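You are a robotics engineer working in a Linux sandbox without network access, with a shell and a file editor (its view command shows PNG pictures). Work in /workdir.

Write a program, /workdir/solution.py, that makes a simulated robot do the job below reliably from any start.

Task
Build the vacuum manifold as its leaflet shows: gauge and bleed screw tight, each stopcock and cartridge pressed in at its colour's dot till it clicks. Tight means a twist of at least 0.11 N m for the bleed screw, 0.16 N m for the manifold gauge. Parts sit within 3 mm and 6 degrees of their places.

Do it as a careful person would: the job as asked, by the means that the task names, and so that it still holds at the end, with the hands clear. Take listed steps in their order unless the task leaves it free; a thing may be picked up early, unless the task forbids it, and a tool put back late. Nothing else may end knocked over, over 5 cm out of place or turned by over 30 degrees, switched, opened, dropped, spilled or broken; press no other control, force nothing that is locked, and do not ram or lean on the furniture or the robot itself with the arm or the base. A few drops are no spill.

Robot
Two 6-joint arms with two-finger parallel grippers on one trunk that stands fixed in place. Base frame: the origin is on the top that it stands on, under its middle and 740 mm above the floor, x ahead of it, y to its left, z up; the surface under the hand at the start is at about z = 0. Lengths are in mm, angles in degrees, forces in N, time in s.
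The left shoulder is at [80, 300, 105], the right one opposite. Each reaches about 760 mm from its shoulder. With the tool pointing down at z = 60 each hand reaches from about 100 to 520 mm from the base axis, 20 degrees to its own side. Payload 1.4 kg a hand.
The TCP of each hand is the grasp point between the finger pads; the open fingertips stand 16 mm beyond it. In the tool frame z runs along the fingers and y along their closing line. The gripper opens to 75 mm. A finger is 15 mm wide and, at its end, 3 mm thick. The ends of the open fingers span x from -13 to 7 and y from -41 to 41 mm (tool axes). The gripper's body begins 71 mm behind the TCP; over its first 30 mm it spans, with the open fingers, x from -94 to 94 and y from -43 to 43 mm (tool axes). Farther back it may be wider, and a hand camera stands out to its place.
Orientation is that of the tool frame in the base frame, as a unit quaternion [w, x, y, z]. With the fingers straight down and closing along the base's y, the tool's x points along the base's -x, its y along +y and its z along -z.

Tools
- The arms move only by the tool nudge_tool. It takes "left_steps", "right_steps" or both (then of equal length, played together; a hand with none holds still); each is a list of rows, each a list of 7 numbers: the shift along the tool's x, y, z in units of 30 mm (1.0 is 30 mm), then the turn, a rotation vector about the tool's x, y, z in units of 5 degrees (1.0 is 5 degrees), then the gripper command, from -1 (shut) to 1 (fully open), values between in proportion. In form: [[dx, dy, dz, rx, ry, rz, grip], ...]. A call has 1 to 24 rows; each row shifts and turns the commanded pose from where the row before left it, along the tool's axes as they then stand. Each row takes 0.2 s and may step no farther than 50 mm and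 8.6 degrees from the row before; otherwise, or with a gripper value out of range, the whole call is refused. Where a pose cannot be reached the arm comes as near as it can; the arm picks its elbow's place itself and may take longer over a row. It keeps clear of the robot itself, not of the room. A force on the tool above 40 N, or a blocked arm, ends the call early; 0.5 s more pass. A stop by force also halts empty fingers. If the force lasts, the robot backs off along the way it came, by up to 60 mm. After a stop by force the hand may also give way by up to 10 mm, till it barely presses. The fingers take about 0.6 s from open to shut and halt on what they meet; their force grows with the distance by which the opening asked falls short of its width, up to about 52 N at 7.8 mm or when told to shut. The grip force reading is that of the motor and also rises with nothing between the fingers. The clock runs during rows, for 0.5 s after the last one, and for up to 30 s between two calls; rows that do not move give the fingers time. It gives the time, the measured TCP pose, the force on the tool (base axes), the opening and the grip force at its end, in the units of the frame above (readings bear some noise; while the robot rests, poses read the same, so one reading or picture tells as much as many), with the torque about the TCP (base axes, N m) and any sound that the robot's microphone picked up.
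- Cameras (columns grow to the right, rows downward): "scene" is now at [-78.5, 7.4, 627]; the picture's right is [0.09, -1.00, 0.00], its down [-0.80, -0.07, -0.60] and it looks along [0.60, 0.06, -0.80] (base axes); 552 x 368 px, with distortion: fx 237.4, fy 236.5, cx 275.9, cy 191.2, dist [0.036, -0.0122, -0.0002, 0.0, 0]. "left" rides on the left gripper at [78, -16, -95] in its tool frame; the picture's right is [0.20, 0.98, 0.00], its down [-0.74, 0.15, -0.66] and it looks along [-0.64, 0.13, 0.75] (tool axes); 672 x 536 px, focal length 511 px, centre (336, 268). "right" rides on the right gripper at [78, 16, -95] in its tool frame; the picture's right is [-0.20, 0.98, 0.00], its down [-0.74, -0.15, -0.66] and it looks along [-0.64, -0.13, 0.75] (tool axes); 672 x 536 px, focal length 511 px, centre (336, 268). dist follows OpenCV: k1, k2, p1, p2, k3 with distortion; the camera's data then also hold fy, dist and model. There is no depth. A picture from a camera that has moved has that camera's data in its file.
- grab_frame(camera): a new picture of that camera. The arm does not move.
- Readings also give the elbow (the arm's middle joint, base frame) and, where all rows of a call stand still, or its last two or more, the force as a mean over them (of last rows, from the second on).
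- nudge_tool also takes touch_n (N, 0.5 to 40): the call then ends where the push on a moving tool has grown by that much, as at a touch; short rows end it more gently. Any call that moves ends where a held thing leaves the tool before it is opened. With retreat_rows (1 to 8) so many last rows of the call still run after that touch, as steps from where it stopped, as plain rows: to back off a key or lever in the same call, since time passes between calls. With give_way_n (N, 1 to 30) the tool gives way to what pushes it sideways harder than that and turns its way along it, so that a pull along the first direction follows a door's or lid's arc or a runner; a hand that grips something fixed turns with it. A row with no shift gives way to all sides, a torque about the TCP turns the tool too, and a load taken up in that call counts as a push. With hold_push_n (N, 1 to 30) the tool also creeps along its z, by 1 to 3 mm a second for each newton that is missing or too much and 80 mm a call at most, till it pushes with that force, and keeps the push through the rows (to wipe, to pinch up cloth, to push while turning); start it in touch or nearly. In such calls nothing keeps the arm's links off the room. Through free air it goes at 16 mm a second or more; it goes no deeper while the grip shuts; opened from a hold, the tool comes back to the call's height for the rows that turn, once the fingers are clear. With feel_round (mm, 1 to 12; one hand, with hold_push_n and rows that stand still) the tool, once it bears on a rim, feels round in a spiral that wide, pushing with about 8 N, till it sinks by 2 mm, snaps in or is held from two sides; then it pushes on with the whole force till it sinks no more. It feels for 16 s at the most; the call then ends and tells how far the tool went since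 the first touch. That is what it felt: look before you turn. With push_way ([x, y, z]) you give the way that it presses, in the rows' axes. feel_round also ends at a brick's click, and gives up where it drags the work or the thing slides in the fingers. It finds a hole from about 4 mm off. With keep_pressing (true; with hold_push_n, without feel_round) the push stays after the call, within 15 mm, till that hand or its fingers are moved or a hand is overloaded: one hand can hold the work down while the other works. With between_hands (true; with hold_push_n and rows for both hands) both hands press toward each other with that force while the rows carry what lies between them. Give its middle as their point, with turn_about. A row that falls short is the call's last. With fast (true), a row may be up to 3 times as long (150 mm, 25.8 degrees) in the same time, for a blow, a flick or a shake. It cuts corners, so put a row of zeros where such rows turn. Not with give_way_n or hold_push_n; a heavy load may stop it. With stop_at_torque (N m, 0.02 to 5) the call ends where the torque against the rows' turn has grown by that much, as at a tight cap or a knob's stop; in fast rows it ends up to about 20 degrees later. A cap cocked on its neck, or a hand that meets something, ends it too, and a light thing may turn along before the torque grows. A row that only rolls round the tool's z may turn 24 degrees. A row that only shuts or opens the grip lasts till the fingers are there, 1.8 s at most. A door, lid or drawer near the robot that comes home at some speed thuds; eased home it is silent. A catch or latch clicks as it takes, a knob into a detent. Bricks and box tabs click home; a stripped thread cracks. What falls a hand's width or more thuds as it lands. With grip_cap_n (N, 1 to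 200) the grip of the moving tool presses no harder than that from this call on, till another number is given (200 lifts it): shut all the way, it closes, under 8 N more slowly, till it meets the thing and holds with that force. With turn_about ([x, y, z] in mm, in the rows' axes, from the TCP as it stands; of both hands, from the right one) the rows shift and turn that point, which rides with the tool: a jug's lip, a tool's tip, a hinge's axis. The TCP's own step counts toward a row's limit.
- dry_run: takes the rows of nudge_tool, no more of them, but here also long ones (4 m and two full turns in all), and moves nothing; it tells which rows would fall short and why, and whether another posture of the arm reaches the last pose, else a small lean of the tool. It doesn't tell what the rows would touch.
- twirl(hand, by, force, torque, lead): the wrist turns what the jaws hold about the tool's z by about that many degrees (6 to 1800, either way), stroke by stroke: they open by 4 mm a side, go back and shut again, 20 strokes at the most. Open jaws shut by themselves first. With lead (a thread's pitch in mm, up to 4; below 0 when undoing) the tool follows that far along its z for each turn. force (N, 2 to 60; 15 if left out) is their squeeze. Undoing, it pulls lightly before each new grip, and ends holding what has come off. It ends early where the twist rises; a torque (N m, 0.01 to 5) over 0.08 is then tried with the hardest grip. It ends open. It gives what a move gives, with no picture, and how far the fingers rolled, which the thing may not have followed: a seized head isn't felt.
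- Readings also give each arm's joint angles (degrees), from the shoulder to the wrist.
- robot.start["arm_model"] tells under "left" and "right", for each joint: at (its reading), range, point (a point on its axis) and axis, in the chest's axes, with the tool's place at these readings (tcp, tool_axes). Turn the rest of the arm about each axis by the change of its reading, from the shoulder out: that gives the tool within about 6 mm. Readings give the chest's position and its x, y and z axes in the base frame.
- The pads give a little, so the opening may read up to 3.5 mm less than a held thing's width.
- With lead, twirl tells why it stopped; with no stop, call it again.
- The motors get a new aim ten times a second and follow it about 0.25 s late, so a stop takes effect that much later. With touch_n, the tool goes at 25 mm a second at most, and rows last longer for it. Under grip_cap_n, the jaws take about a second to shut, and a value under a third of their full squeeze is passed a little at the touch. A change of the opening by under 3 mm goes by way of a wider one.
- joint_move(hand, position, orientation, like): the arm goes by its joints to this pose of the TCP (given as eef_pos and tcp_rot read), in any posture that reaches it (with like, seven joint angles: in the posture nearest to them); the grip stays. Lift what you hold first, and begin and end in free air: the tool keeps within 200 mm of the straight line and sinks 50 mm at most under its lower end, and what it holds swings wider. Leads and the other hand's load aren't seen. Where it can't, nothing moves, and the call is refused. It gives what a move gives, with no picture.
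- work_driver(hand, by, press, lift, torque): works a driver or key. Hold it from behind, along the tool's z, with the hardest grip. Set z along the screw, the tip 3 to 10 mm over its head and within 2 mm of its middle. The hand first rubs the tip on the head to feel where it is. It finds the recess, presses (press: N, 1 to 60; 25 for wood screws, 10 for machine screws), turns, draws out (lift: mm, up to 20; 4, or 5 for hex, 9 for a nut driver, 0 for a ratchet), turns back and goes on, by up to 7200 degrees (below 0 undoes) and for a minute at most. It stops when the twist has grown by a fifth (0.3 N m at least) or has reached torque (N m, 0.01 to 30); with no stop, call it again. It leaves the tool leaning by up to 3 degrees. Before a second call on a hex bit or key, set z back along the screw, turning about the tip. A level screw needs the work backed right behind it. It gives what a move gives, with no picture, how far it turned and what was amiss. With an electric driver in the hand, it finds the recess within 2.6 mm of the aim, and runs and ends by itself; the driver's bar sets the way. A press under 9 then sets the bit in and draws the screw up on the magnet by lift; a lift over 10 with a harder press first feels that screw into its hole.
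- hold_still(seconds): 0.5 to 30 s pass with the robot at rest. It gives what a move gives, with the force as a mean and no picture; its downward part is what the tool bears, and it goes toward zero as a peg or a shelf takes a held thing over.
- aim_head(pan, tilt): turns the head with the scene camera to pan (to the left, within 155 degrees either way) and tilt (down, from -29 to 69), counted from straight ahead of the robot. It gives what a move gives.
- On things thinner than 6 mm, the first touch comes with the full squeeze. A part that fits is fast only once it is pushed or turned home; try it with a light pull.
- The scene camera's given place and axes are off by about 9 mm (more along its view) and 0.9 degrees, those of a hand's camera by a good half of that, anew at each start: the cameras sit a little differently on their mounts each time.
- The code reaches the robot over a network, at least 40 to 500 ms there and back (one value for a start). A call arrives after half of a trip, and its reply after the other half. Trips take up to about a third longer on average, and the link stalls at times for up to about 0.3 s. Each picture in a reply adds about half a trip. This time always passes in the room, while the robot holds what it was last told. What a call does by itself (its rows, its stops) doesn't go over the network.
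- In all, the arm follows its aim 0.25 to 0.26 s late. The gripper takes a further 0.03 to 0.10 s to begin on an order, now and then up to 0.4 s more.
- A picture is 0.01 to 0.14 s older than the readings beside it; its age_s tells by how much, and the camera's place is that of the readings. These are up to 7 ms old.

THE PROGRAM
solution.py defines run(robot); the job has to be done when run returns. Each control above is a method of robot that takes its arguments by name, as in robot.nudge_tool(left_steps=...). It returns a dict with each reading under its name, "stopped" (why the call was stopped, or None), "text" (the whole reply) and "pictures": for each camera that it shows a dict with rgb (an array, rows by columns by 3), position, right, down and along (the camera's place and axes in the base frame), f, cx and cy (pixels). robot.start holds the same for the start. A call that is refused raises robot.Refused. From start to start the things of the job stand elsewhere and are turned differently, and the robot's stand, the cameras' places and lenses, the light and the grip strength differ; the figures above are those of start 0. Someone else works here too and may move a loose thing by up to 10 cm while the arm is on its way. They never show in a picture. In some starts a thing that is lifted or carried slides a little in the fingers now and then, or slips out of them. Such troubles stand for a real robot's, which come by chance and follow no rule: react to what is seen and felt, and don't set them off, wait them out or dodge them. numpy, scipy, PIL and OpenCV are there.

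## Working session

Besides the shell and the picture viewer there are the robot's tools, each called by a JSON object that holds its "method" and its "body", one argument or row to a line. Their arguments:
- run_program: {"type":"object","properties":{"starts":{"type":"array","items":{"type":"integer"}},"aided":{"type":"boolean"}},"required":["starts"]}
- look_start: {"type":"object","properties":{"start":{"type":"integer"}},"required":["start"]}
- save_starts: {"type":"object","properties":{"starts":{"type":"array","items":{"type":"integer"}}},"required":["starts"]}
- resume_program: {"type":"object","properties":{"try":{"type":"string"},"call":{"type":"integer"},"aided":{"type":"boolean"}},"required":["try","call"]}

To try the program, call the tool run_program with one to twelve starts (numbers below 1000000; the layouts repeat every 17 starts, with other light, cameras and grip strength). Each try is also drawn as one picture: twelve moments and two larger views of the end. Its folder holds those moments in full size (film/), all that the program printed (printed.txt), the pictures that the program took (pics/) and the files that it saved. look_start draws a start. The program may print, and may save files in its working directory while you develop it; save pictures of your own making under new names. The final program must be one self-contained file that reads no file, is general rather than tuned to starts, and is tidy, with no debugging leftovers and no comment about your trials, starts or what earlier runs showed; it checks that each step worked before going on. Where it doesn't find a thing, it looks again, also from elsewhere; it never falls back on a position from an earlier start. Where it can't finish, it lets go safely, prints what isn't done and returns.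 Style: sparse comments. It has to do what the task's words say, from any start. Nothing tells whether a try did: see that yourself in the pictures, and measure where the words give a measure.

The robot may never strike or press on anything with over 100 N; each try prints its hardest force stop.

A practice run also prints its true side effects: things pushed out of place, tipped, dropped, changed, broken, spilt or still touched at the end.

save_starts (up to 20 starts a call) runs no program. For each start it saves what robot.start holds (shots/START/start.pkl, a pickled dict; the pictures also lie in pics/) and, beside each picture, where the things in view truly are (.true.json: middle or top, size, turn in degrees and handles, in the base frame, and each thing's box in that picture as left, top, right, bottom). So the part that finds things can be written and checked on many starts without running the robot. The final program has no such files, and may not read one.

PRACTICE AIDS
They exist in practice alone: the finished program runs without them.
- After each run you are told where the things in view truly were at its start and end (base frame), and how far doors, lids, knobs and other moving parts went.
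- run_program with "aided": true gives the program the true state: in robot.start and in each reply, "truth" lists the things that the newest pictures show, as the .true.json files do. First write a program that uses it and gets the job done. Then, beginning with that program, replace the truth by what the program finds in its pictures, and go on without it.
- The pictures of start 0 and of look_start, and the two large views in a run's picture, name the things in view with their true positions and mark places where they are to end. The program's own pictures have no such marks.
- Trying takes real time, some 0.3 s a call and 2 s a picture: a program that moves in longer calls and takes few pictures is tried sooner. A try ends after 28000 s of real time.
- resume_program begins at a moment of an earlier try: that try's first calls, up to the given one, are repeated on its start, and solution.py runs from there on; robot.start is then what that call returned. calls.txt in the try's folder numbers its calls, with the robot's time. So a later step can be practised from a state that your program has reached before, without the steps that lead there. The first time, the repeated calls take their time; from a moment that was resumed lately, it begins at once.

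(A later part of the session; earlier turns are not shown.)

{"method": "run_program", "body": {
  "starts": [17,18,19,20,21,22,23,24,25,26],
  "aided": true
}}

```text
start 17: the program ran to its end; ended at 564 s after 243 calls; force stops 0; side effects: vm lid is still touched; picture: runs/026_start17/film.png
truly, at the start (base frame, mm): manifold base middle [305.0, -50.0, 9.0], turned -85.0 degrees; vial insert middle [210.0, -82.0, 9.0], turned -96.0 degrees; amber vial middle [286.0, 241.0, 32.0], turned -87.0 degrees; amber vial middle [289.0, 189.0, 32.0], turned -87.0 degrees; amber vial middle [334.0, 244.0, 32.0], turned -87.0 degrees; amber vial middle [336.0, 192.0, 32.0], turned -87.0 degrees; manifold chamber middle [515.0, 83.0, 37.0], turned -86.0 degrees; manifold lid middle [428.0, 7.0, 9.0], turned -89.0 degrees; bleed screw middle [222.0, 238.0, 26.0], turned -87.0 degrees; manifold gauge middle [225.0, 186.0, 33.0], turned -87.0 degrees; red stopcock middle [375.0, -288.0, 31.0], turned -114.0 degrees; yellow stopcock middle [295.0, -251.0, 31.0], turned -114.0 degrees; green stopcock middle [415.0, -306.0, 31.0], turned -114.0 degrees; blue stopcock middle [335.0, -270.0, 31.0], turned -114.0 degrees; red cartridge middle [319.0, -315.0, 40.0], turned -114.0 degrees; yellow cartridge middle [399.0, -351.0, 40.0], turned -114.0 degrees
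truly, at the end (base frame, mm): manifold base middle [305.0, -50.0, 9.0], turned -85.0 degrees; vial insert middle [210.0, -82.0, 9.0], turned -96.0 degrees; amber vial middle [286.0, 241.0, 32.0], turned -87.0 degrees; amber vial middle [289.0, 189.0, 32.0], turned -87.0 degrees; amber vial middle [334.0, 244.0, 32.0], turned -87.0 degrees; amber vial middle [336.0, 192.0, 32.0], turned -87.0 degrees; manifold chamber middle [305.0, -50.0, 48.0], turned -85.0 degrees; manifold lid middle [330.0, -7.0, 286.0], turned -180.0 degrees; bleed screw middle [222.0, 238.0, 26.0], turned -87.0 degrees; manifold gauge middle [225.0, 186.0, 33.0], turned -87.0 degrees; red stopcock middle [375.0, -288.0, 31.0], turned -114.0 degrees; yellow stopcock middle [295.0, -251.0, 31.0], turned -114.0 degrees; green stopcock middle [415.0, -306.0, 31.0], turned -114.0 degrees; blue stopcock middle [335.0, -270.0, 31.0], turned -114.0 degrees; red cartridge middle [319.0, -315.0, 40.0], turned -114.0 degrees; yellow cartridge middle [399.0, -351.0, 40.0], turned -114.0 degrees
[87] INDUCED [-11.  60.  30.]
[92] TRUE [-16.  88.  10.] tilt 5 yaw -75.0
[103] FOUND lid [-14.  91.  10.] 5
[131] SEATED [-2. -2. 87.] tilt 0 yaw -85.0
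[147] INDUCED [-5. 26. 36.]
[153] TRUE [-18. 156.   9.] tilt 180 yaw -66.0
[162] FOUND lid [-16. 158.   9.] 180
[183] the right hand cannot make out the lid; trying again
[194] the right hand cannot make out the lid; trying again
[205] the right hand cannot make out the lid; trying again
[218] the right hand cannot make out the lid; trying again
[220] no place for the lid; trying again
[229] the right hand cannot make out the lid; trying again
[231] no place for the lid; trying again
[240] the right hand cannot make out the lid; trying again
[243] FAILED Trouble('the lid could not be fitted') [-43.  27. 286.] tilt 90 yaw -180.0

start 18: the program ran to its end; ended at 906 s after 329 calls; force stops 0; side effects: none; picture: runs/026_start18/film.png
truly, at the start (base frame, mm): manifold base middle [295.0, -52.0, 9.0], turned -91.0 degrees; vial insert middle [185.0, -59.0, 9.0], turned -79.0 degrees; amber vial middle [280.0, 239.0, 32.0], turned -126.0 degrees; amber vial middle [250.0, 197.0, 32.0], turned -126.0 degrees; amber vial middle [319.0, 211.0, 32.0], turned -126.0 degrees; amber vial middle [289.0, 169.0, 32.0], turned -126.0 degrees; manifold chamber middle [499.0, -116.0, 37.0], turned -91.0 degrees; manifold lid middle [395.0, -51.0, 9.0], turned -86.0 degrees; bleed screw middle [228.0, 276.0, 26.0], turned -126.0 degrees; manifold gauge middle [198.0, 234.0, 33.0], turned -126.0 degrees; red stopcock middle [345.0, -290.0, 31.0], turned -102.0 degrees; yellow stopcock middle [259.0, -271.0, 31.0], turned -102.0 degrees; green stopcock middle [387.0, -299.0, 31.0], turned -102.0 degrees; blue stopcock middle [302.0, -280.0, 31.0], turned -102.0 degrees; red cartridge middle [296.0, -328.0, 40.0], turned -102.0 degrees; yellow cartridge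 middle [382.0, -347.0, 40.0], turned -102.0 degrees
truly, at the end (base frame, mm): manifold base middle [295.0, -52.0, 9.0], turned -91.0 degrees; vial insert middle [185.0, -59.0, 9.0], turned -79.0 degrees; amber vial middle [280.0, 239.0, 32.0], turned -126.0 degrees; amber vial middle [250.0, 197.0, 32.0], turned -126.0 degrees; amber vial middle [319.0, 211.0, 32.0], turned -126.0 degrees; amber vial middle [289.0, 169.0, 32.0], turned -126.0 degrees; manifold chamber middle [294.0, -52.0, 48.0], turned -91.0 degrees; manifold lid middle [295.0, -52.0, 87.0], turned -91.0 degrees; bleed screw middle [228.0, 276.0, 26.0], turned -126.0 degrees; manifold gauge middle [198.0, 234.0, 33.0], turned -126.0 degrees; red stopcock middle [345.0, -290.0, 31.0], turned -102.0 degrees; yellow stopcock middle [259.0, -271.0, 31.0], turned -102.0 degrees; green stopcock middle [387.0, -299.0, 31.0], turned -102.0 degrees; blue stopcock middle [302.0, -280.0, 31.0], turned -102.0 degrees; red cartridge middle [296.0, -328.0, 40.0], turned -102.0 degrees; yellow cartridge middle [382.0, -347.0, 40.0], turned -102.0 degrees
[85] INDUCED [14. 33. 32.]
[91] TRUE [23. 99.  9.] tilt 180 yaw -93.0
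[100] FOUND lid [19. 96. 15.] 167
[111] the fingers missed the lid; trying again
[116] TRUE [21. 98.  9.] tilt 180 yaw -94.0
[131] FOUND lid [23. 73. 30.] 98
[138] no grasp for the lid; trying again
[142] TRUE [ 20. 101.   9.] tilt 180 yaw -94.0
[151] FOUND lid [21. 82. 31.] 101
[158] no grasp for the lid; trying again
[162] TRUE [ 20. 103.   9.] tilt 180 yaw -94.0
[171] FOUND lid [22. 83. 31.] 100
[178] no grasp for the lid; trying again
[182] TRUE [ 20. 105.   9.] tilt 180 yaw -94.0
[191] FOUND lid [20. 80. 31.] 112
[198] no grasp for the lid; trying again
[202] TRUE [ 20. 106.   9.] tilt 180 yaw -94.0
[211] FOUND lid [21. 80. 31.] 107
[218] no grasp for the lid; trying again
[222] TRUE [ 20. 107.   9.] tilt 180 yaw -94.0
[237] FOUND lid [61. 79. 35.] 112
[243] no grasp for the lid; trying again
[247] TRUE [ 20. 111.   9.] tilt 180 yaw -94.0
[271] FOUND lid [17. 97. 15.] 168
[329] SEATED [ 2. 13. 87.] tilt 0 yaw -91.0

start 19: the program ran to its end; ended at 784 s after 321 calls; force stops 0; side effects: none; picture: runs/026_start19/film.png
truly, at the start (base frame, mm): manifold base middle [260.0, 24.0, 9.0], turned -91.0 degrees; vial insert middle [159.0, -46.0, 9.0], turned -71.0 degrees; amber vial middle [302.0, 333.0, 32.0], turned -88.0 degrees; amber vial middle [304.0, 281.0, 32.0], turned -88.0 degrees; amber vial middle [350.0, 335.0, 32.0], turned -88.0 degrees; amber vial middle [352.0, 283.0, 32.0], turned -88.0 degrees; manifold chamber middle [460.0, 10.0, 37.0], turned -87.0 degrees; manifold lid middle [367.0, 80.0, 9.0], turned -85.0 degrees; bleed screw middle [238.0, 331.0, 26.0], turned -88.0 degrees; manifold gauge middle [240.0, 279.0, 33.0], turned -88.0 degrees; red stopcock middle [270.0, -219.0, 31.0], turned -110.0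 degrees; yellow stopcock middle [187.0, -189.0, 31.0], turned -110.0 degrees; green stopcock middle [311.0, -234.0, 31.0], turned -110.0 degrees; blue stopcock middle [228.0, -204.0, 31.0], turned -110.0 degrees; red cartridge middle [216.0, -251.0, 40.0], turned -110.0 degrees; yellow cartridge middle [299.0, -281.0, 40.0], turned -110.0 degrees
truly, at the end (base frame, mm): manifold base middle [260.0, 24.0, 9.0], turned -91.0 degrees; vial insert middle [159.0, -46.0, 9.0], turned -71.0 degrees; amber vial middle [302.0, 333.0, 32.0], turned -88.0 degrees; amber vial middle [304.0, 281.0, 32.0], turned -88.0 degrees; amber vial middle [350.0, 335.0, 32.0], turned -88.0 degrees; amber vial middle [352.0, 283.0, 32.0], turned -88.0 degrees; manifold chamber middle [260.0, 24.0, 48.0], turned -91.0 degrees; manifold lid middle [356.0, 69.0, 9.0], turned -88.0 degrees; bleed screw middle [238.0, 331.0, 26.0], turned -88.0 degrees; manifold gauge middle [240.0, 279.0, 33.0], turned -88.0 degrees; red stopcock middle [270.0, -219.0, 31.0], turned -110.0 degrees; yellow stopcock middle [187.0, -189.0, 31.0], turned -110.0 degrees; green stopcock middle [311.0, -234.0, 31.0], turned -110.0 degrees; blue stopcock middle [228.0, -204.0, 31.0], turned -110.0 degrees; red cartridge middle [216.0, -251.0, 40.0], turned -110.0 degrees; yellow cartridge middle [299.0, -281.0, 40.0], turned -110.0 degrees
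[58] the chamber slipped out of the left hand; trying again
[66] TRUE [-62. 108.   9.] tilt 0 yaw -85.0
[76] FOUND chamber [ 0.  0. 48.] 0
[121] INDUCED [18. 26. 33.]
[127] TRUE [ 11. 109.   9.] tilt 180 yaw -98.0
[136] FOUND lid [ 15. 106.   9.] 179
[146] the lid slipped out of the right hand; trying again
[151] TRUE [ 13. 108.   9.] tilt 180 yaw -98.0
[160] FOUND lid [ 16. 105.   9.] 179
[173] the lid slipped out of the right hand; trying again
[177] TRUE [ -1. 117.   9.] tilt 180 yaw -91.0
[187] FOUND lid [  2. 114.   9.] 180
[206] the right hand cannot make out the lid; trying again
[217] the right hand cannot make out the lid; trying again
[229] TRUE [-78. 134.   9.] tilt 180 yaw -82.0
[238] FOUND lid [-76. 131.   9.] 180
[258] the right hand cannot make out the lid; trying again
[269] the right hand cannot make out the lid; trying again
[281] TRUE [-50.  98.   9.] tilt 180 yaw -88.0
[292] FOUND lid [-53.  87.  17.] 162
[298] no grasp for the lid; trying again
[302] TRUE [-50.  99.   9.] tilt 180 yaw -88.0
[317] FOUND lid [-79. 248.  30.] 131
[317] no grasp for the lid; trying again
[321] FAILED Trouble('the lid could not be fitted') [-50.  99.   9.] tilt 180 yaw -88.0

start 20: the program ran to its end; ended at 302 s after 136 calls; force stops 0; side effects: none; picture: runs/026_start20/film.png
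truly, at the start (base frame, mm): manifold base middle [297.0, 13.0, 9.0], turned -89.0 degrees; vial insert middle [170.0, -12.0, 9.0], turned -85.0 degrees; amber vial middle [330.0, 324.0, 32.0], turned -63.0 degrees; amber vial middle [354.0, 277.0, 32.0], turned -63.0 degrees; amber vial middle [373.0, 345.0, 32.0], turned -63.0 degrees; amber vial middle [397.0, 299.0, 32.0], turned -63.0 degrees; manifold chamber middle [504.0, 15.0, 37.0], turned -87.0 degrees; manifold lid middle [405.0, 11.0, 9.0], turned -98.0 degrees; bleed screw middle [273.0, 295.0, 26.0], turned -63.0 degrees; manifold gauge middle [297.0, 248.0, 33.0], turned -63.0 degrees; red stopcock middle [317.0, -232.0, 31.0], turned -75.0 degrees; yellow stopcock middle [232.0, -255.0, 31.0], turned -75.0 degrees; green stopcock middle [359.0, -221.0, 31.0], turned -75.0 degrees; blue stopcock middle [274.0, -244.0, 31.0], turned -75.0 degrees; red cartridge middle [291.0, -289.0, 40.0], turned -75.0 degrees; yellow cartridge middle [376.0, -266.0, 40.0], turned -75.0 degrees
truly, at the end (base frame, mm): manifold base middle [297.0, 13.0, 9.0], turned -89.0 degrees; vial insert middle [170.0, -12.0, 9.0], turned -85.0 degrees; amber vial middle [330.0, 324.0, 32.0], turned -63.0 degrees; amber vial middle [354.0, 277.0, 32.0], turned -63.0 degrees; amber vial middle [373.0, 345.0, 32.0], turned -63.0 degrees; amber vial middle [397.0, 299.0, 32.0], turned -63.0 degrees; manifold chamber middle [297.0, 12.0, 48.0], turned -89.0 degrees; manifold lid middle [357.0, 3.0, 15.0], turned -90.0 degrees; bleed screw middle [273.0, 295.0, 26.0], turned -63.0 degrees; manifold gauge middle [297.0, 248.0, 33.0], turned -63.0 degrees; red stopcock middle [317.0, -232.0, 31.0], turned -75.0 degrees;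 yellow stopcock middle [232.0, -255.0, 31.0], turned -75.0 degrees; green stopcock middle [359.0, -221.0, 31.0], turned -75.0 degrees; blue stopcock middle [274.0, -244.0, 31.0], turned -75.0 degrees; red cartridge middle [291.0, -289.0, 40.0], turned -75.0 degrees; yellow cartridge middle [376.0, -266.0, 40.0], turned -75.0 degrees
[104] INDUCED [ 4. 59. 28.]
[110] TRUE [12. 60. 15.] tilt 17 yaw -90.0
[120] FOUND lid [10. 59. 15.] 17
[120] no grasp for the lid; trying again
[126] no grasp for the lid; trying again
[128] no grasp for the lid; trying again
[130] no grasp for the lid; trying again
[132] no grasp for the lid; trying again
[133] no grasp for the lid; trying again
[134] no grasp for the lid; trying again
[135] no grasp for the lid; trying again
[136] FAILED Trouble('the lid could not be fitted') [11. 60. 15.] tilt 17 yaw -90.0

start 21: the program ran to its end; ended at 638 s after 231 calls; force stops 0; side effects: none; picture: runs/026_start21/film.png
truly, at the start (base frame, mm): manifold base middle [305.0, -53.0, 9.0], turned -87.0 degrees; vial insert middle [197.0, -2.0, 9.0], turned -93.0 degrees; amber vial middle [358.0, 229.0, 32.0], turned -85.0 degrees; amber vial middle [362.0, 177.0, 32.0], turned -85.0 degrees; amber vial middle [406.0, 232.0, 32.0], turned -85.0 degrees; amber vial middle [410.0, 181.0, 32.0], turned -85.0 degrees; manifold chamber middle [520.0, -112.0, 37.0], turned -93.0 degrees; manifold lid middle [412.0, -8.0, 9.0], turned -93.0 degrees; bleed screw middle [294.0, 223.0, 26.0], turned -85.0 degrees; manifold gauge middle [299.0, 172.0, 33.0], turned -85.0 degrees; red stopcock middle [331.0, -252.0, 31.0], turned -75.0 degrees; yellow stopcock middle [246.0, -275.0, 31.0], turned -75.0 degrees; green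 stopcock middle [373.0, -240.0, 31.0], turned -75.0 degrees; blue stopcock middle [288.0, -263.0, 31.0], turned -75.0 degrees; red cartridge middle [305.0, -309.0, 40.0], turned -75.0 degrees; yellow cartridge middle [390.0, -285.0, 40.0], turned -75.0 degrees
truly, at the end (base frame, mm): manifold base middle [305.0, -53.0, 9.0], turned -87.0 degrees; vial insert middle [197.0, -2.0, 9.0], turned -93.0 degrees; amber vial middle [358.0, 229.0, 32.0], turned -85.0 degrees; amber vial middle [362.0, 177.0, 32.0], turned -85.0 degrees; amber vial middle [406.0, 232.0, 32.0], turned -85.0 degrees; amber vial middle [410.0, 181.0, 32.0], turned -85.0 degrees; manifold chamber middle [305.0, -53.0, 48.0], turned -87.0 degrees; manifold lid middle [403.0, -38.0, 9.0], turned -93.0 degrees; bleed screw middle [294.0, 223.0, 26.0], turned -85.0 degrees; manifold gauge middle [299.0, 172.0, 33.0], turned -85.0 degrees; red stopcock middle [331.0, -252.0, 31.0], turned -75.0 degrees; yellow stopcock middle [246.0, -275.0, 31.0], turned -75.0 degrees; green stopcock middle [373.0, -240.0, 31.0], turned -75.0 degrees; blue stopcock middle [288.0, -263.0, 31.0], turned -75.0 degrees; red cartridge middle [305.0, -309.0, 40.0], turned -75.0 degrees; yellow cartridge middle [390.0, -285.0, 40.0], turned -75.0 degrees
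[87] INDUCED [-8. 31. 38.]
[93] TRUE [-8. 98.  9.] tilt 180 yaw -93.0
[108] FOUND lid [32. 88. 30.] 81
[113] no grasp for the lid; trying again
[117] TRUE [ -8. 100.   9.] tilt 180 yaw -93.0
[127] FOUND lid [-24.  93.  36.] 144
[133] no grasp for the lid; trying again
[137] TRUE [ -8. 101.   9.] tilt 180 yaw -93.0
[146] FOUND lid [19. 83. 29.] 92
[149] the right arm cannot reach [441. -69.  68.]; trying again
[160] no grasp for the lid; trying again
[164] TRUE [ -8. 102.   9.] tilt 180 yaw -93.0
[173] FOUND lid [23. 83. 35.] 158
[185] the lid is not where it was; trying again
[189] TRUE [ -8. 102.   9.] tilt 180 yaw -93.0
[198] FOUND lid [19. 84. 29.] 87
[201] the right arm cannot reach [440. -68.  68.]; trying again
[211] no grasp for the lid; trying again
[215] TRUE [ -8. 103.   9.] tilt 180 yaw -93.0
[224] FOUND lid [14. 83. 29.] 91
[227] the right arm cannot reach [439. -64.  69.]; trying again
[231] FAILED Trouble('the lid could not be fitted') [ -7. 104.   9.] tilt 180 yaw -93.0

start 22: the program ran to its end; ended at 432 s after 155 calls; force stops 0; side effects: none; picture: runs/026_start22/film.png
truly, at the start (base frame, mm): manifold base middle [314.0, 25.0, 9.0], turned -91.0 degrees; vial insert middle [197.0, -3.0, 9.0], turned -81.0 degrees; amber vial middle [315.0, 282.0, 32.0], turned -121.0 degrees; amber vial middle [288.0, 237.0, 32.0], turned -121.0 degrees; amber vial middle [356.0, 257.0, 32.0], turned -121.0 degrees; amber vial middle [329.0, 212.0, 32.0], turned -121.0 degrees; manifold chamber middle [498.0, -30.0, 37.0], turned -84.0 degrees; manifold lid middle [412.0, 20.0, 9.0], turned -90.0 degrees; bleed screw middle [260.0, 314.0, 26.0], turned -121.0 degrees; manifold gauge middle [233.0, 270.0, 33.0], turned -121.0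 degrees; red stopcock middle [329.0, -241.0, 31.0], turned -104.0 degrees; yellow stopcock middle [243.0, -219.0, 31.0], turned -104.0 degrees; green stopcock middle [371.0, -252.0, 31.0], turned -104.0 degrees; blue stopcock middle [286.0, -230.0, 31.0], turned -104.0 degrees; red cartridge middle [278.0, -278.0, 40.0], turned -104.0 degrees; yellow cartridge middle [364.0, -299.0, 40.0], turned -104.0 degrees
truly, at the end (base frame, mm): manifold base middle [314.0, 25.0, 9.0], turned -91.0 degrees; vial insert middle [197.0, -3.0, 9.0], turned -81.0 degrees; amber vial middle [315.0, 282.0, 32.0], turned -121.0 degrees; amber vial middle [288.0, 237.0, 32.0], turned -121.0 degrees; amber vial middle [356.0, 257.0, 32.0], turned -121.0 degrees; amber vial middle [329.0, 212.0, 32.0], turned -121.0 degrees; manifold chamber middle [314.0, 24.0, 48.0], turned -91.0 degrees; manifold lid middle [429.0, 4.0, 14.0], turned -112.0 degrees; bleed screw middle [260.0, 314.0, 26.0], turned -121.0 degrees; manifold gauge middle [233.0, 270.0, 33.0], turned -121.0 degrees; red stopcock middle [329.0, -241.0, 31.0], turned -104.0 degrees; yellow stopcock middle [243.0, -219.0, 31.0], turned -104.0 degrees; green stopcock middle [371.0, -252.0, 31.0], turned -104.0 degrees; blue stopcock middle [286.0, -230.0, 31.0], turned -104.0 degrees; red cartridge middle [278.0, -278.0, 40.0], turned -104.0 degrees; yellow cartridge middle [364.0, -299.0, 40.0], turned -104.0 degrees
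[90] INDUCED [ 3. 40. 32.]
[96] TRUE [ 5. 78. 15.] tilt 171 yaw -97.0
[105] FOUND lid [ 3. 80. 14.] 174
[110] no grasp for the lid; trying again
[115] TRUE [ 20. 114.  14.] tilt 169 yaw -112.0
[124] FOUND lid [ -9. 107.  23.] 152
[130] no grasp for the lid; trying again
[134] TRUE [ 20. 114.  14.] tilt 169 yaw -112.0
[143] FOUND lid [-12. 109.  29.] 77
[146] the left arm cannot reach [473.  21.  66.]; trying again
[150] no grasp for the lid; trying again
[151] no grasp for the lid; trying again
[152] no grasp for the lid; trying again
[153] no grasp for the lid; trying again
[154] no grasp for the lid; trying again
[155] FAILED Trouble('the lid could not be fitted') [ 22. 115.  14.] tilt 169 yaw -112.0

start 23: the program ran to its end; ended at 723 s after 260 calls; force stops 0; side effects: none; picture: runs/026_start23/film.png
truly, at the start (base frame, mm): manifold base middle [313.0, 14.0, 9.0], turned -91.0 degrees; vial insert middle [196.0, 54.0, 9.0], turned -77.0 degrees; amber vial middle [434.0, 281.0, 32.0], turned -100.0 degrees; amber vial middle [425.0, 230.0, 32.0], turned -100.0 degrees; amber vial middle [481.0, 273.0, 32.0], turned -100.0 degrees; amber vial middle [472.0, 221.0, 32.0], turned -100.0 degrees; manifold chamber middle [502.0, 56.0, 37.0], turned -95.0 degrees; manifold lid middle [405.0, -36.0, 9.0], turned -91.0 degrees; bleed screw middle [371.0, 292.0, 26.0], turned -100.0 degrees; manifold gauge middle [362.0, 241.0, 33.0], turned -100.0 degrees; red stopcock middle [365.0, -218.0, 31.0], turned -92.0 degrees; yellow stopcock middle [277.0, -216.0, 31.0], turned -92.0 degrees; green stopcock middle [408.0, -219.0, 31.0], turned -92.0 degrees; blue stopcock middle [321.0, -217.0, 31.0], turned -92.0 degrees; red cartridge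 middle [324.0, -265.0, 40.0], turned -92.0 degrees; yellow cartridge middle [412.0, -267.0, 40.0], turned -92.0 degrees
truly, at the end (base frame, mm): manifold base middle [313.0, 14.0, 9.0], turned -91.0 degrees; vial insert middle [196.0, 54.0, 9.0], turned -77.0 degrees; amber vial middle [434.0, 281.0, 32.0], turned -100.0 degrees; amber vial middle [425.0, 230.0, 32.0], turned -100.0 degrees; amber vial middle [481.0, 273.0, 32.0], turned -100.0 degrees; amber vial middle [472.0, 221.0, 32.0], turned -100.0 degrees; manifold chamber middle [313.0, 14.0, 48.0], turned -91.0 degrees; manifold lid middle [416.0, 23.0, 9.0], turned -83.0 degrees; bleed screw middle [371.0, 292.0, 26.0], turned -100.0 degrees; manifold gauge middle [362.0, 241.0, 33.0], turned -100.0 degrees; red stopcock middle [365.0, -218.0, 31.0], turned -92.0 degrees; yellow stopcock middle [277.0, -216.0, 31.0], turned -92.0 degrees; green stopcock middle [408.0, -219.0, 31.0], turned -92.0 degrees; blue stopcock middle [321.0, -217.0, 31.0], turned -92.0 degrees; red cartridge middle [324.0, -265.0, 40.0], turned -92.0 degrees; yellow cartridge middle [412.0, -267.0, 40.0], turned -92.0 degrees
[90] INDUCED [ 5. 63. 32.]
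[95] TRUE [-11. 100.   9.] tilt 180 yaw -83.0
[106] FOUND lid [-11.  95.  17.] 163
[112] no grasp for the lid; trying again
[116] TRUE [-12. 103.   9.] tilt 180 yaw -83.0
[127] FOUND lid [-32.  90.  37.] 141
[133] no grasp for the lid; trying again
[137] TRUE [-12. 104.   9.] tilt 180 yaw -83.0
[148] FOUND lid [-41.  88.  37.] 139
[154] no grasp for the lid; trying again
[158] TRUE [-13. 105.   9.] tilt 180 yaw -83.0
[169] FOUND lid [-33.  89.  37.] 141
[175] no grasp for the lid; trying again
[179] TRUE [-13. 105.   9.] tilt 180 yaw -83.0
[188] FOUND lid [-7. 68. 47.] 131
[194] no grasp for the lid; trying again
[198] TRUE [-13. 105.   9.] tilt 180 yaw -83.0
[209] FOUND lid [-11.  95.  17.] 163
[215] no grasp for the lid; trying again
[219] TRUE [-13. 106.   9.] tilt 180 yaw -83.0
[230] FOUND lid [-11.  94.  17.] 162
[236] no grasp for the lid; trying again
[240] TRUE [-14. 107.   9.] tilt 180 yaw -83.0
[251] FOUND lid [-43.  89.  37.] 138
[257] no grasp for the lid; trying again
[260] FAILED Trouble('the lid could not be fitted') [-14. 107.   9.] tilt 180 yaw -83.0

start 24: the program ran to its end; ended at 472 s after 154 calls; force stops 0; side effects: none; picture: runs/026_start24/film.png
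truly, at the start (base frame, mm): manifold base middle [314.0, -4.0, 9.0], turned -91.0 degrees; vial insert middle [189.0, 33.0, 9.0], turned -81.0 degrees; amber vial middle [385.0, 273.0, 32.0], turned -104.0 degrees; amber vial middle [372.0, 223.0, 32.0], turned -104.0 degrees; amber vial middle [431.0, 261.0, 32.0], turned -104.0 degrees; amber vial middle [418.0, 211.0, 32.0], turned -104.0 degrees; manifold chamber middle [506.0, 3.0, 37.0], turned -80.0 degrees; manifold lid middle [412.0, -8.0, 9.0], turned -91.0 degrees; bleed screw middle [323.0, 289.0, 26.0], turned -104.0 degrees; manifold gauge middle [310.0, 239.0, 33.0], turned -104.0 degrees; red stopcock middle [292.0, -275.0, 31.0], turned -55.0 degrees; yellow stopcock middle [220.0, -326.0, 31.0], turned -55.0 degrees; green stopcock middle [328.0, -249.0, 31.0], turned -55.0 degrees; blue stopcock middle [256.0, -300.0, 31.0], turned -55.0 degrees; red cartridge middle [287.0, -337.0, 40.0], turned -55.0 degrees; yellow cartridge middle [359.0, -286.0, 40.0], turned -55.0 degrees
truly, at the end (base frame, mm): manifold base middle [314.0, -4.0, 9.0], turned -91.0 degrees; vial insert middle [189.0, 33.0, 9.0], turned -81.0 degrees; amber vial middle [385.0, 273.0, 32.0], turned -104.0 degrees; amber vial middle [372.0, 223.0, 32.0], turned -104.0 degrees; amber vial middle [431.0, 261.0, 32.0], turned -104.0 degrees; amber vial middle [418.0, 211.0, 32.0], turned -104.0 degrees; manifold chamber middle [314.0, -3.0, 48.0], turned -91.0 degrees; manifold lid middle [383.0, -23.0, 15.0], turned -96.0 degrees; bleed screw middle [323.0, 289.0, 26.0], turned -104.0 degrees; manifold gauge middle [310.0, 239.0, 33.0], turned -104.0 degrees; red stopcock middle [292.0, -275.0, 31.0], turned -55.0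 degrees; yellow stopcock middle [220.0, -326.0, 31.0], turned -55.0 degrees; green stopcock middle [328.0, -249.0, 31.0], turned -55.0 degrees; blue stopcock middle [256.0, -300.0, 31.0], turned -55.0 degrees; red cartridge middle [287.0, -337.0, 40.0], turned -55.0 degrees; yellow cartridge middle [359.0, -286.0, 40.0], turned -55.0 degrees
[90] INDUCED [15. 56. 37.]
[95] TRUE [18. 70. 15.] tilt 170 yaw -96.0
[136] FOUND lid [-40. 240.  27.] 145
[136] no grasp for the lid; trying again
[141] no grasp for the lid; trying again
[143] no grasp for the lid; trying again
[145] no grasp for the lid; trying again
[147] no grasp for the lid; trying again
[149] no grasp for the lid; trying again
[151] no grasp for the lid; trying again
[153] no grasp for the lid; trying again
[154] FAILED Trouble('the lid could not be fitted') [18. 70. 15.] tilt 170 yaw -96.0

start 25: the program ran to its end; ended at 462 s after 149 calls; force stops 0; side effects: none; picture: runs/026_start25/film.png
truly, at the start (base frame, mm): manifold base middle [300.0, -24.0, 9.0], turned -91.0 degrees; vial insert middle [182.0, -5.0, 9.0], turned -62.0 degrees; amber vial middle [258.0, 247.0, 32.0], turned -79.0 degrees; amber vial middle [268.0, 196.0, 32.0], turned -79.0 degrees; amber vial middle [305.0, 256.0, 32.0], turned -79.0 degrees; amber vial middle [315.0, 205.0, 32.0], turned -79.0 degrees; manifold chamber middle [517.0, -30.0, 37.0], turned -92.0 degrees; manifold lid middle [411.0, -3.0, 9.0], turned -87.0 degrees; bleed screw middle [195.0, 234.0, 26.0], turned -79.0 degrees; manifold gauge middle [205.0, 183.0, 33.0], turned -79.0 degrees; red stopcock middle [339.0, -227.0, 31.0], turned -107.0 degrees; yellow stopcock middle [255.0, -200.0, 31.0], turned -107.0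 degrees; green stopcock middle [381.0, -240.0, 31.0], turned -107.0 degrees; blue stopcock middle [297.0, -213.0, 31.0], turned -107.0 degrees; red cartridge middle [287.0, -261.0, 40.0], turned -107.0 degrees; yellow cartridge middle [371.0, -287.0, 40.0], turned -107.0 degrees
truly, at the end (base frame, mm): manifold base middle [300.0, -24.0, 9.0], turned -91.0 degrees; vial insert middle [182.0, -5.0, 9.0], turned -62.0 degrees; amber vial middle [258.0, 247.0, 32.0], turned -79.0 degrees; amber vial middle [268.0, 196.0, 32.0], turned -79.0 degrees; amber vial middle [305.0, 256.0, 32.0], turned -79.0 degrees; amber vial middle [315.0, 205.0, 32.0], turned -79.0 degrees; manifold chamber middle [300.0, -24.0, 48.0], turned -91.0 degrees; manifold lid middle [399.0, -21.0, 9.0], turned -94.0 degrees; bleed screw middle [195.0, 234.0, 26.0], turned -79.0 degrees; manifold gauge middle [205.0, 183.0, 33.0], turned -79.0 degrees; red stopcock middle [339.0, -227.0, 31.0], turned -107.0 degrees; yellow stopcock middle [255.0, -200.0, 31.0], turned -107.0 degrees; green stopcock middle [381.0, -240.0, 31.0], turned -107.0 degrees; blue stopcock middle [297.0, -213.0, 31.0], turned -107.0 degrees; red cartridge middle [287.0, -261.0, 40.0], turned -107.0 degrees; yellow cartridge middle [371.0, -287.0, 40.0], turned -107.0 degrees
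[92] INDUCED [-2. 33. 28.]
[98] TRUE [-7. 97.  9.] tilt 180 yaw -94.0
[113] FOUND lid [-4. 96. 15.] 168
[120] no grasp for the lid; trying again
[124] TRUE [-7. 97.  9.] tilt 180 yaw -94.0
[139] FOUND lid [ 66. 283.  32.] 121
[139] no grasp for the lid; trying again
[143] no grasp for the lid; trying again
[144] no grasp for the lid; trying again
[145] no grasp for the lid; trying again
[146] no grasp for the lid; trying again
[147] no grasp for the lid; trying again
[148] no grasp for the lid; trying again
[149] FAILED Trouble('the lid could not be fitted') [-7. 97.  9.] tilt 180 yaw -94.0

start 26: the program ran to its end; ended at 945 s after 460 calls; force stops 0; side effects: none; picture: runs/026_start26/film.png
truly, at the start (base frame, mm): manifold base middle [317.0, -37.0, 9.0], turned -88.0 degrees; vial insert middle [205.0, -82.0, 9.0], turned -60.0 degrees; amber vial middle [303.0, 233.0, 32.0], turned -105.0 degrees; amber vial middle [289.0, 183.0, 32.0], turned -105.0 degrees; amber vial middle [349.0, 220.0, 32.0], turned -105.0 degrees; amber vial middle [336.0, 170.0, 32.0], turned -105.0 degrees; manifold chamber middle [512.0, -43.0, 37.0], turned -81.0 degrees; manifold lid middle [412.0, -30.0, 9.0], turned -90.0 degrees; bleed screw middle [241.0, 250.0, 26.0], turned -105.0 degrees; manifold gauge middle [227.0, 200.0, 33.0], turned -105.0 degrees; red stopcock middle [492.0, -220.0, 31.0], turned -92.0 degrees; yellow stopcock middle [404.0, -218.0, 31.0], turned -92.0 degrees; green stopcock middle [536.0, -221.0, 31.0], turned -92.0 degrees; blue stopcock middle [448.0, -219.0, 31.0], turned -92.0 degrees; red cartridge middle [451.0, -267.0, 40.0], turned -92.0 degrees; yellow cartridge middle [539.0, -269.0, 40.0], turned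 -92.0 degrees
truly, at the end (base frame, mm): manifold base middle [317.0, -37.0, 9.0], turned -88.0 degrees; vial insert middle [205.0, -82.0, 9.0], turned -60.0 degrees; amber vial middle [303.0, 233.0, 32.0], turned -105.0 degrees; amber vial middle [289.0, 183.0, 32.0], turned -105.0 degrees; amber vial middle [349.0, 220.0, 32.0], turned -105.0 degrees; amber vial middle [336.0, 170.0, 32.0], turned -105.0 degrees; manifold chamber middle [316.0, -37.0, 48.0], turned -88.0 degrees; manifold lid middle [316.0, -36.0, 87.0], turned -88.0 degrees; bleed screw middle [241.0, 250.0, 26.0], turned -105.0 degrees; manifold gauge middle [227.0, 200.0, 33.0], turned -105.0 degrees; red stopcock middle [492.0, -220.0, 31.0], turned -92.0 degrees; yellow stopcock middle [404.0, -218.0, 31.0], turned -92.0 degrees; green stopcock middle [536.0, -221.0, 31.0], turned -92.0 degrees; blue stopcock middle [448.0, -219.0, 31.0], turned -92.0 degrees; red cartridge middle [451.0, -267.0, 40.0], turned -92.0 degrees; yellow cartridge middle [539.0, -269.0, 40.0], turned -92.0 degrees
[83] the chamber cannot be made out in the hand; trying again
[119] INDUCED [-11.  28.  34.]
[125] TRUE [-15. 161.   9.] tilt 180 yaw -91.0
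[134] FOUND lid [-15. 161.   9.] 180
[149] the lid cannot be made out in the hand; trying again
[158] the left hand cannot make out the lid; trying again
[169] the left hand cannot make out the lid; trying again
[210] SEATED [ 0. -1. 87.] tilt 0 yaw -88.0
[225] INDUCED [-24.  45.  33.]
[230] TRUE [-37. 141.   9.] tilt 180 yaw -76.0
[239] FOUND lid [-36. 141.   9.] 180
[254] the lid cannot be made out in the hand; trying again
[266] the right hand cannot make out the lid; trying again
[281] the right hand cannot make out the lid; trying again
[296] the right hand cannot make out the lid; trying again
[309] TRUE [-67. 134.   9.] tilt 180 yaw -74.0
[322] FOUND lid [-67. 133.   9.] 179
[345] the right hand cannot make out the lid; trying again
[362] the right hand cannot make out the lid; trying again
[377] TRUE [ 109. -169.    9.] tilt 180 yaw -56.0
[388] FOUND lid [ 101. -191.   29.] 125
[394] no grasp for the lid; trying again
[399] TRUE [ 109. -169.    9.] tilt 180 yaw -56.0
[408] FOUND lid [ 109. -171.   10.] 179
[460] SEATED [-1.  1. 87.] tilt 0 yaw -88.0
```

```bash
cd /workdir && ls && wc -l src/*.py && ls runs | tail -15 && cat dev/final.py && cat dev/head.txt
```

```text
dev
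old
pics
runs
shots
solution.py
src
start0
v
   100 src/a_geo.py
    63 src/b_arm.py
   153 src/c_shapes.py
   157 src/d_parts.py
   298 src/e_vision.py
   204 src/f_world.py
   321 src/g_hand.py
   123 src/h_find.py
   848 src/j_job.py
  2267 total
025_start91
025_start92
025_start93
025_start94
025_start95
026_start17
026_start18
026_start19
026_start20
026_start21
026_start22
026_start23
026_start24
026_start25
026_start26
"""builds the clean solution"""
import glob,re,sys,ast
s=''.join(open(f).read() for f in sorted(glob.glob('/workdir/src/*.py')))
s=re.sub(r'    def tell\(self.*\n.*\n\n','',s)
s=re.sub(r'^ *(note|self\.tell)\(.*\n','',s,flags=re.M)
s=open('/workdir/dev/head.txt').read()+s
assert 'note(' not in s and 'tell(' not in s
compile(s,'s','exec')
open(sys.argv[1] if len(sys.argv)>1 else '/workdir/solution.py','w').write(s)
print(len(s.splitlines()),'lines, longest',max(map(len,s.splitlines())))
"""Builds the vacuum manifold in the order of its leaflet.

Edge models of the parts are fitted to the pictures. One Kalman filter holds the poses of the parts
together with the errors of the cameras and the arms, so that every picture corrects them all.
"""
```

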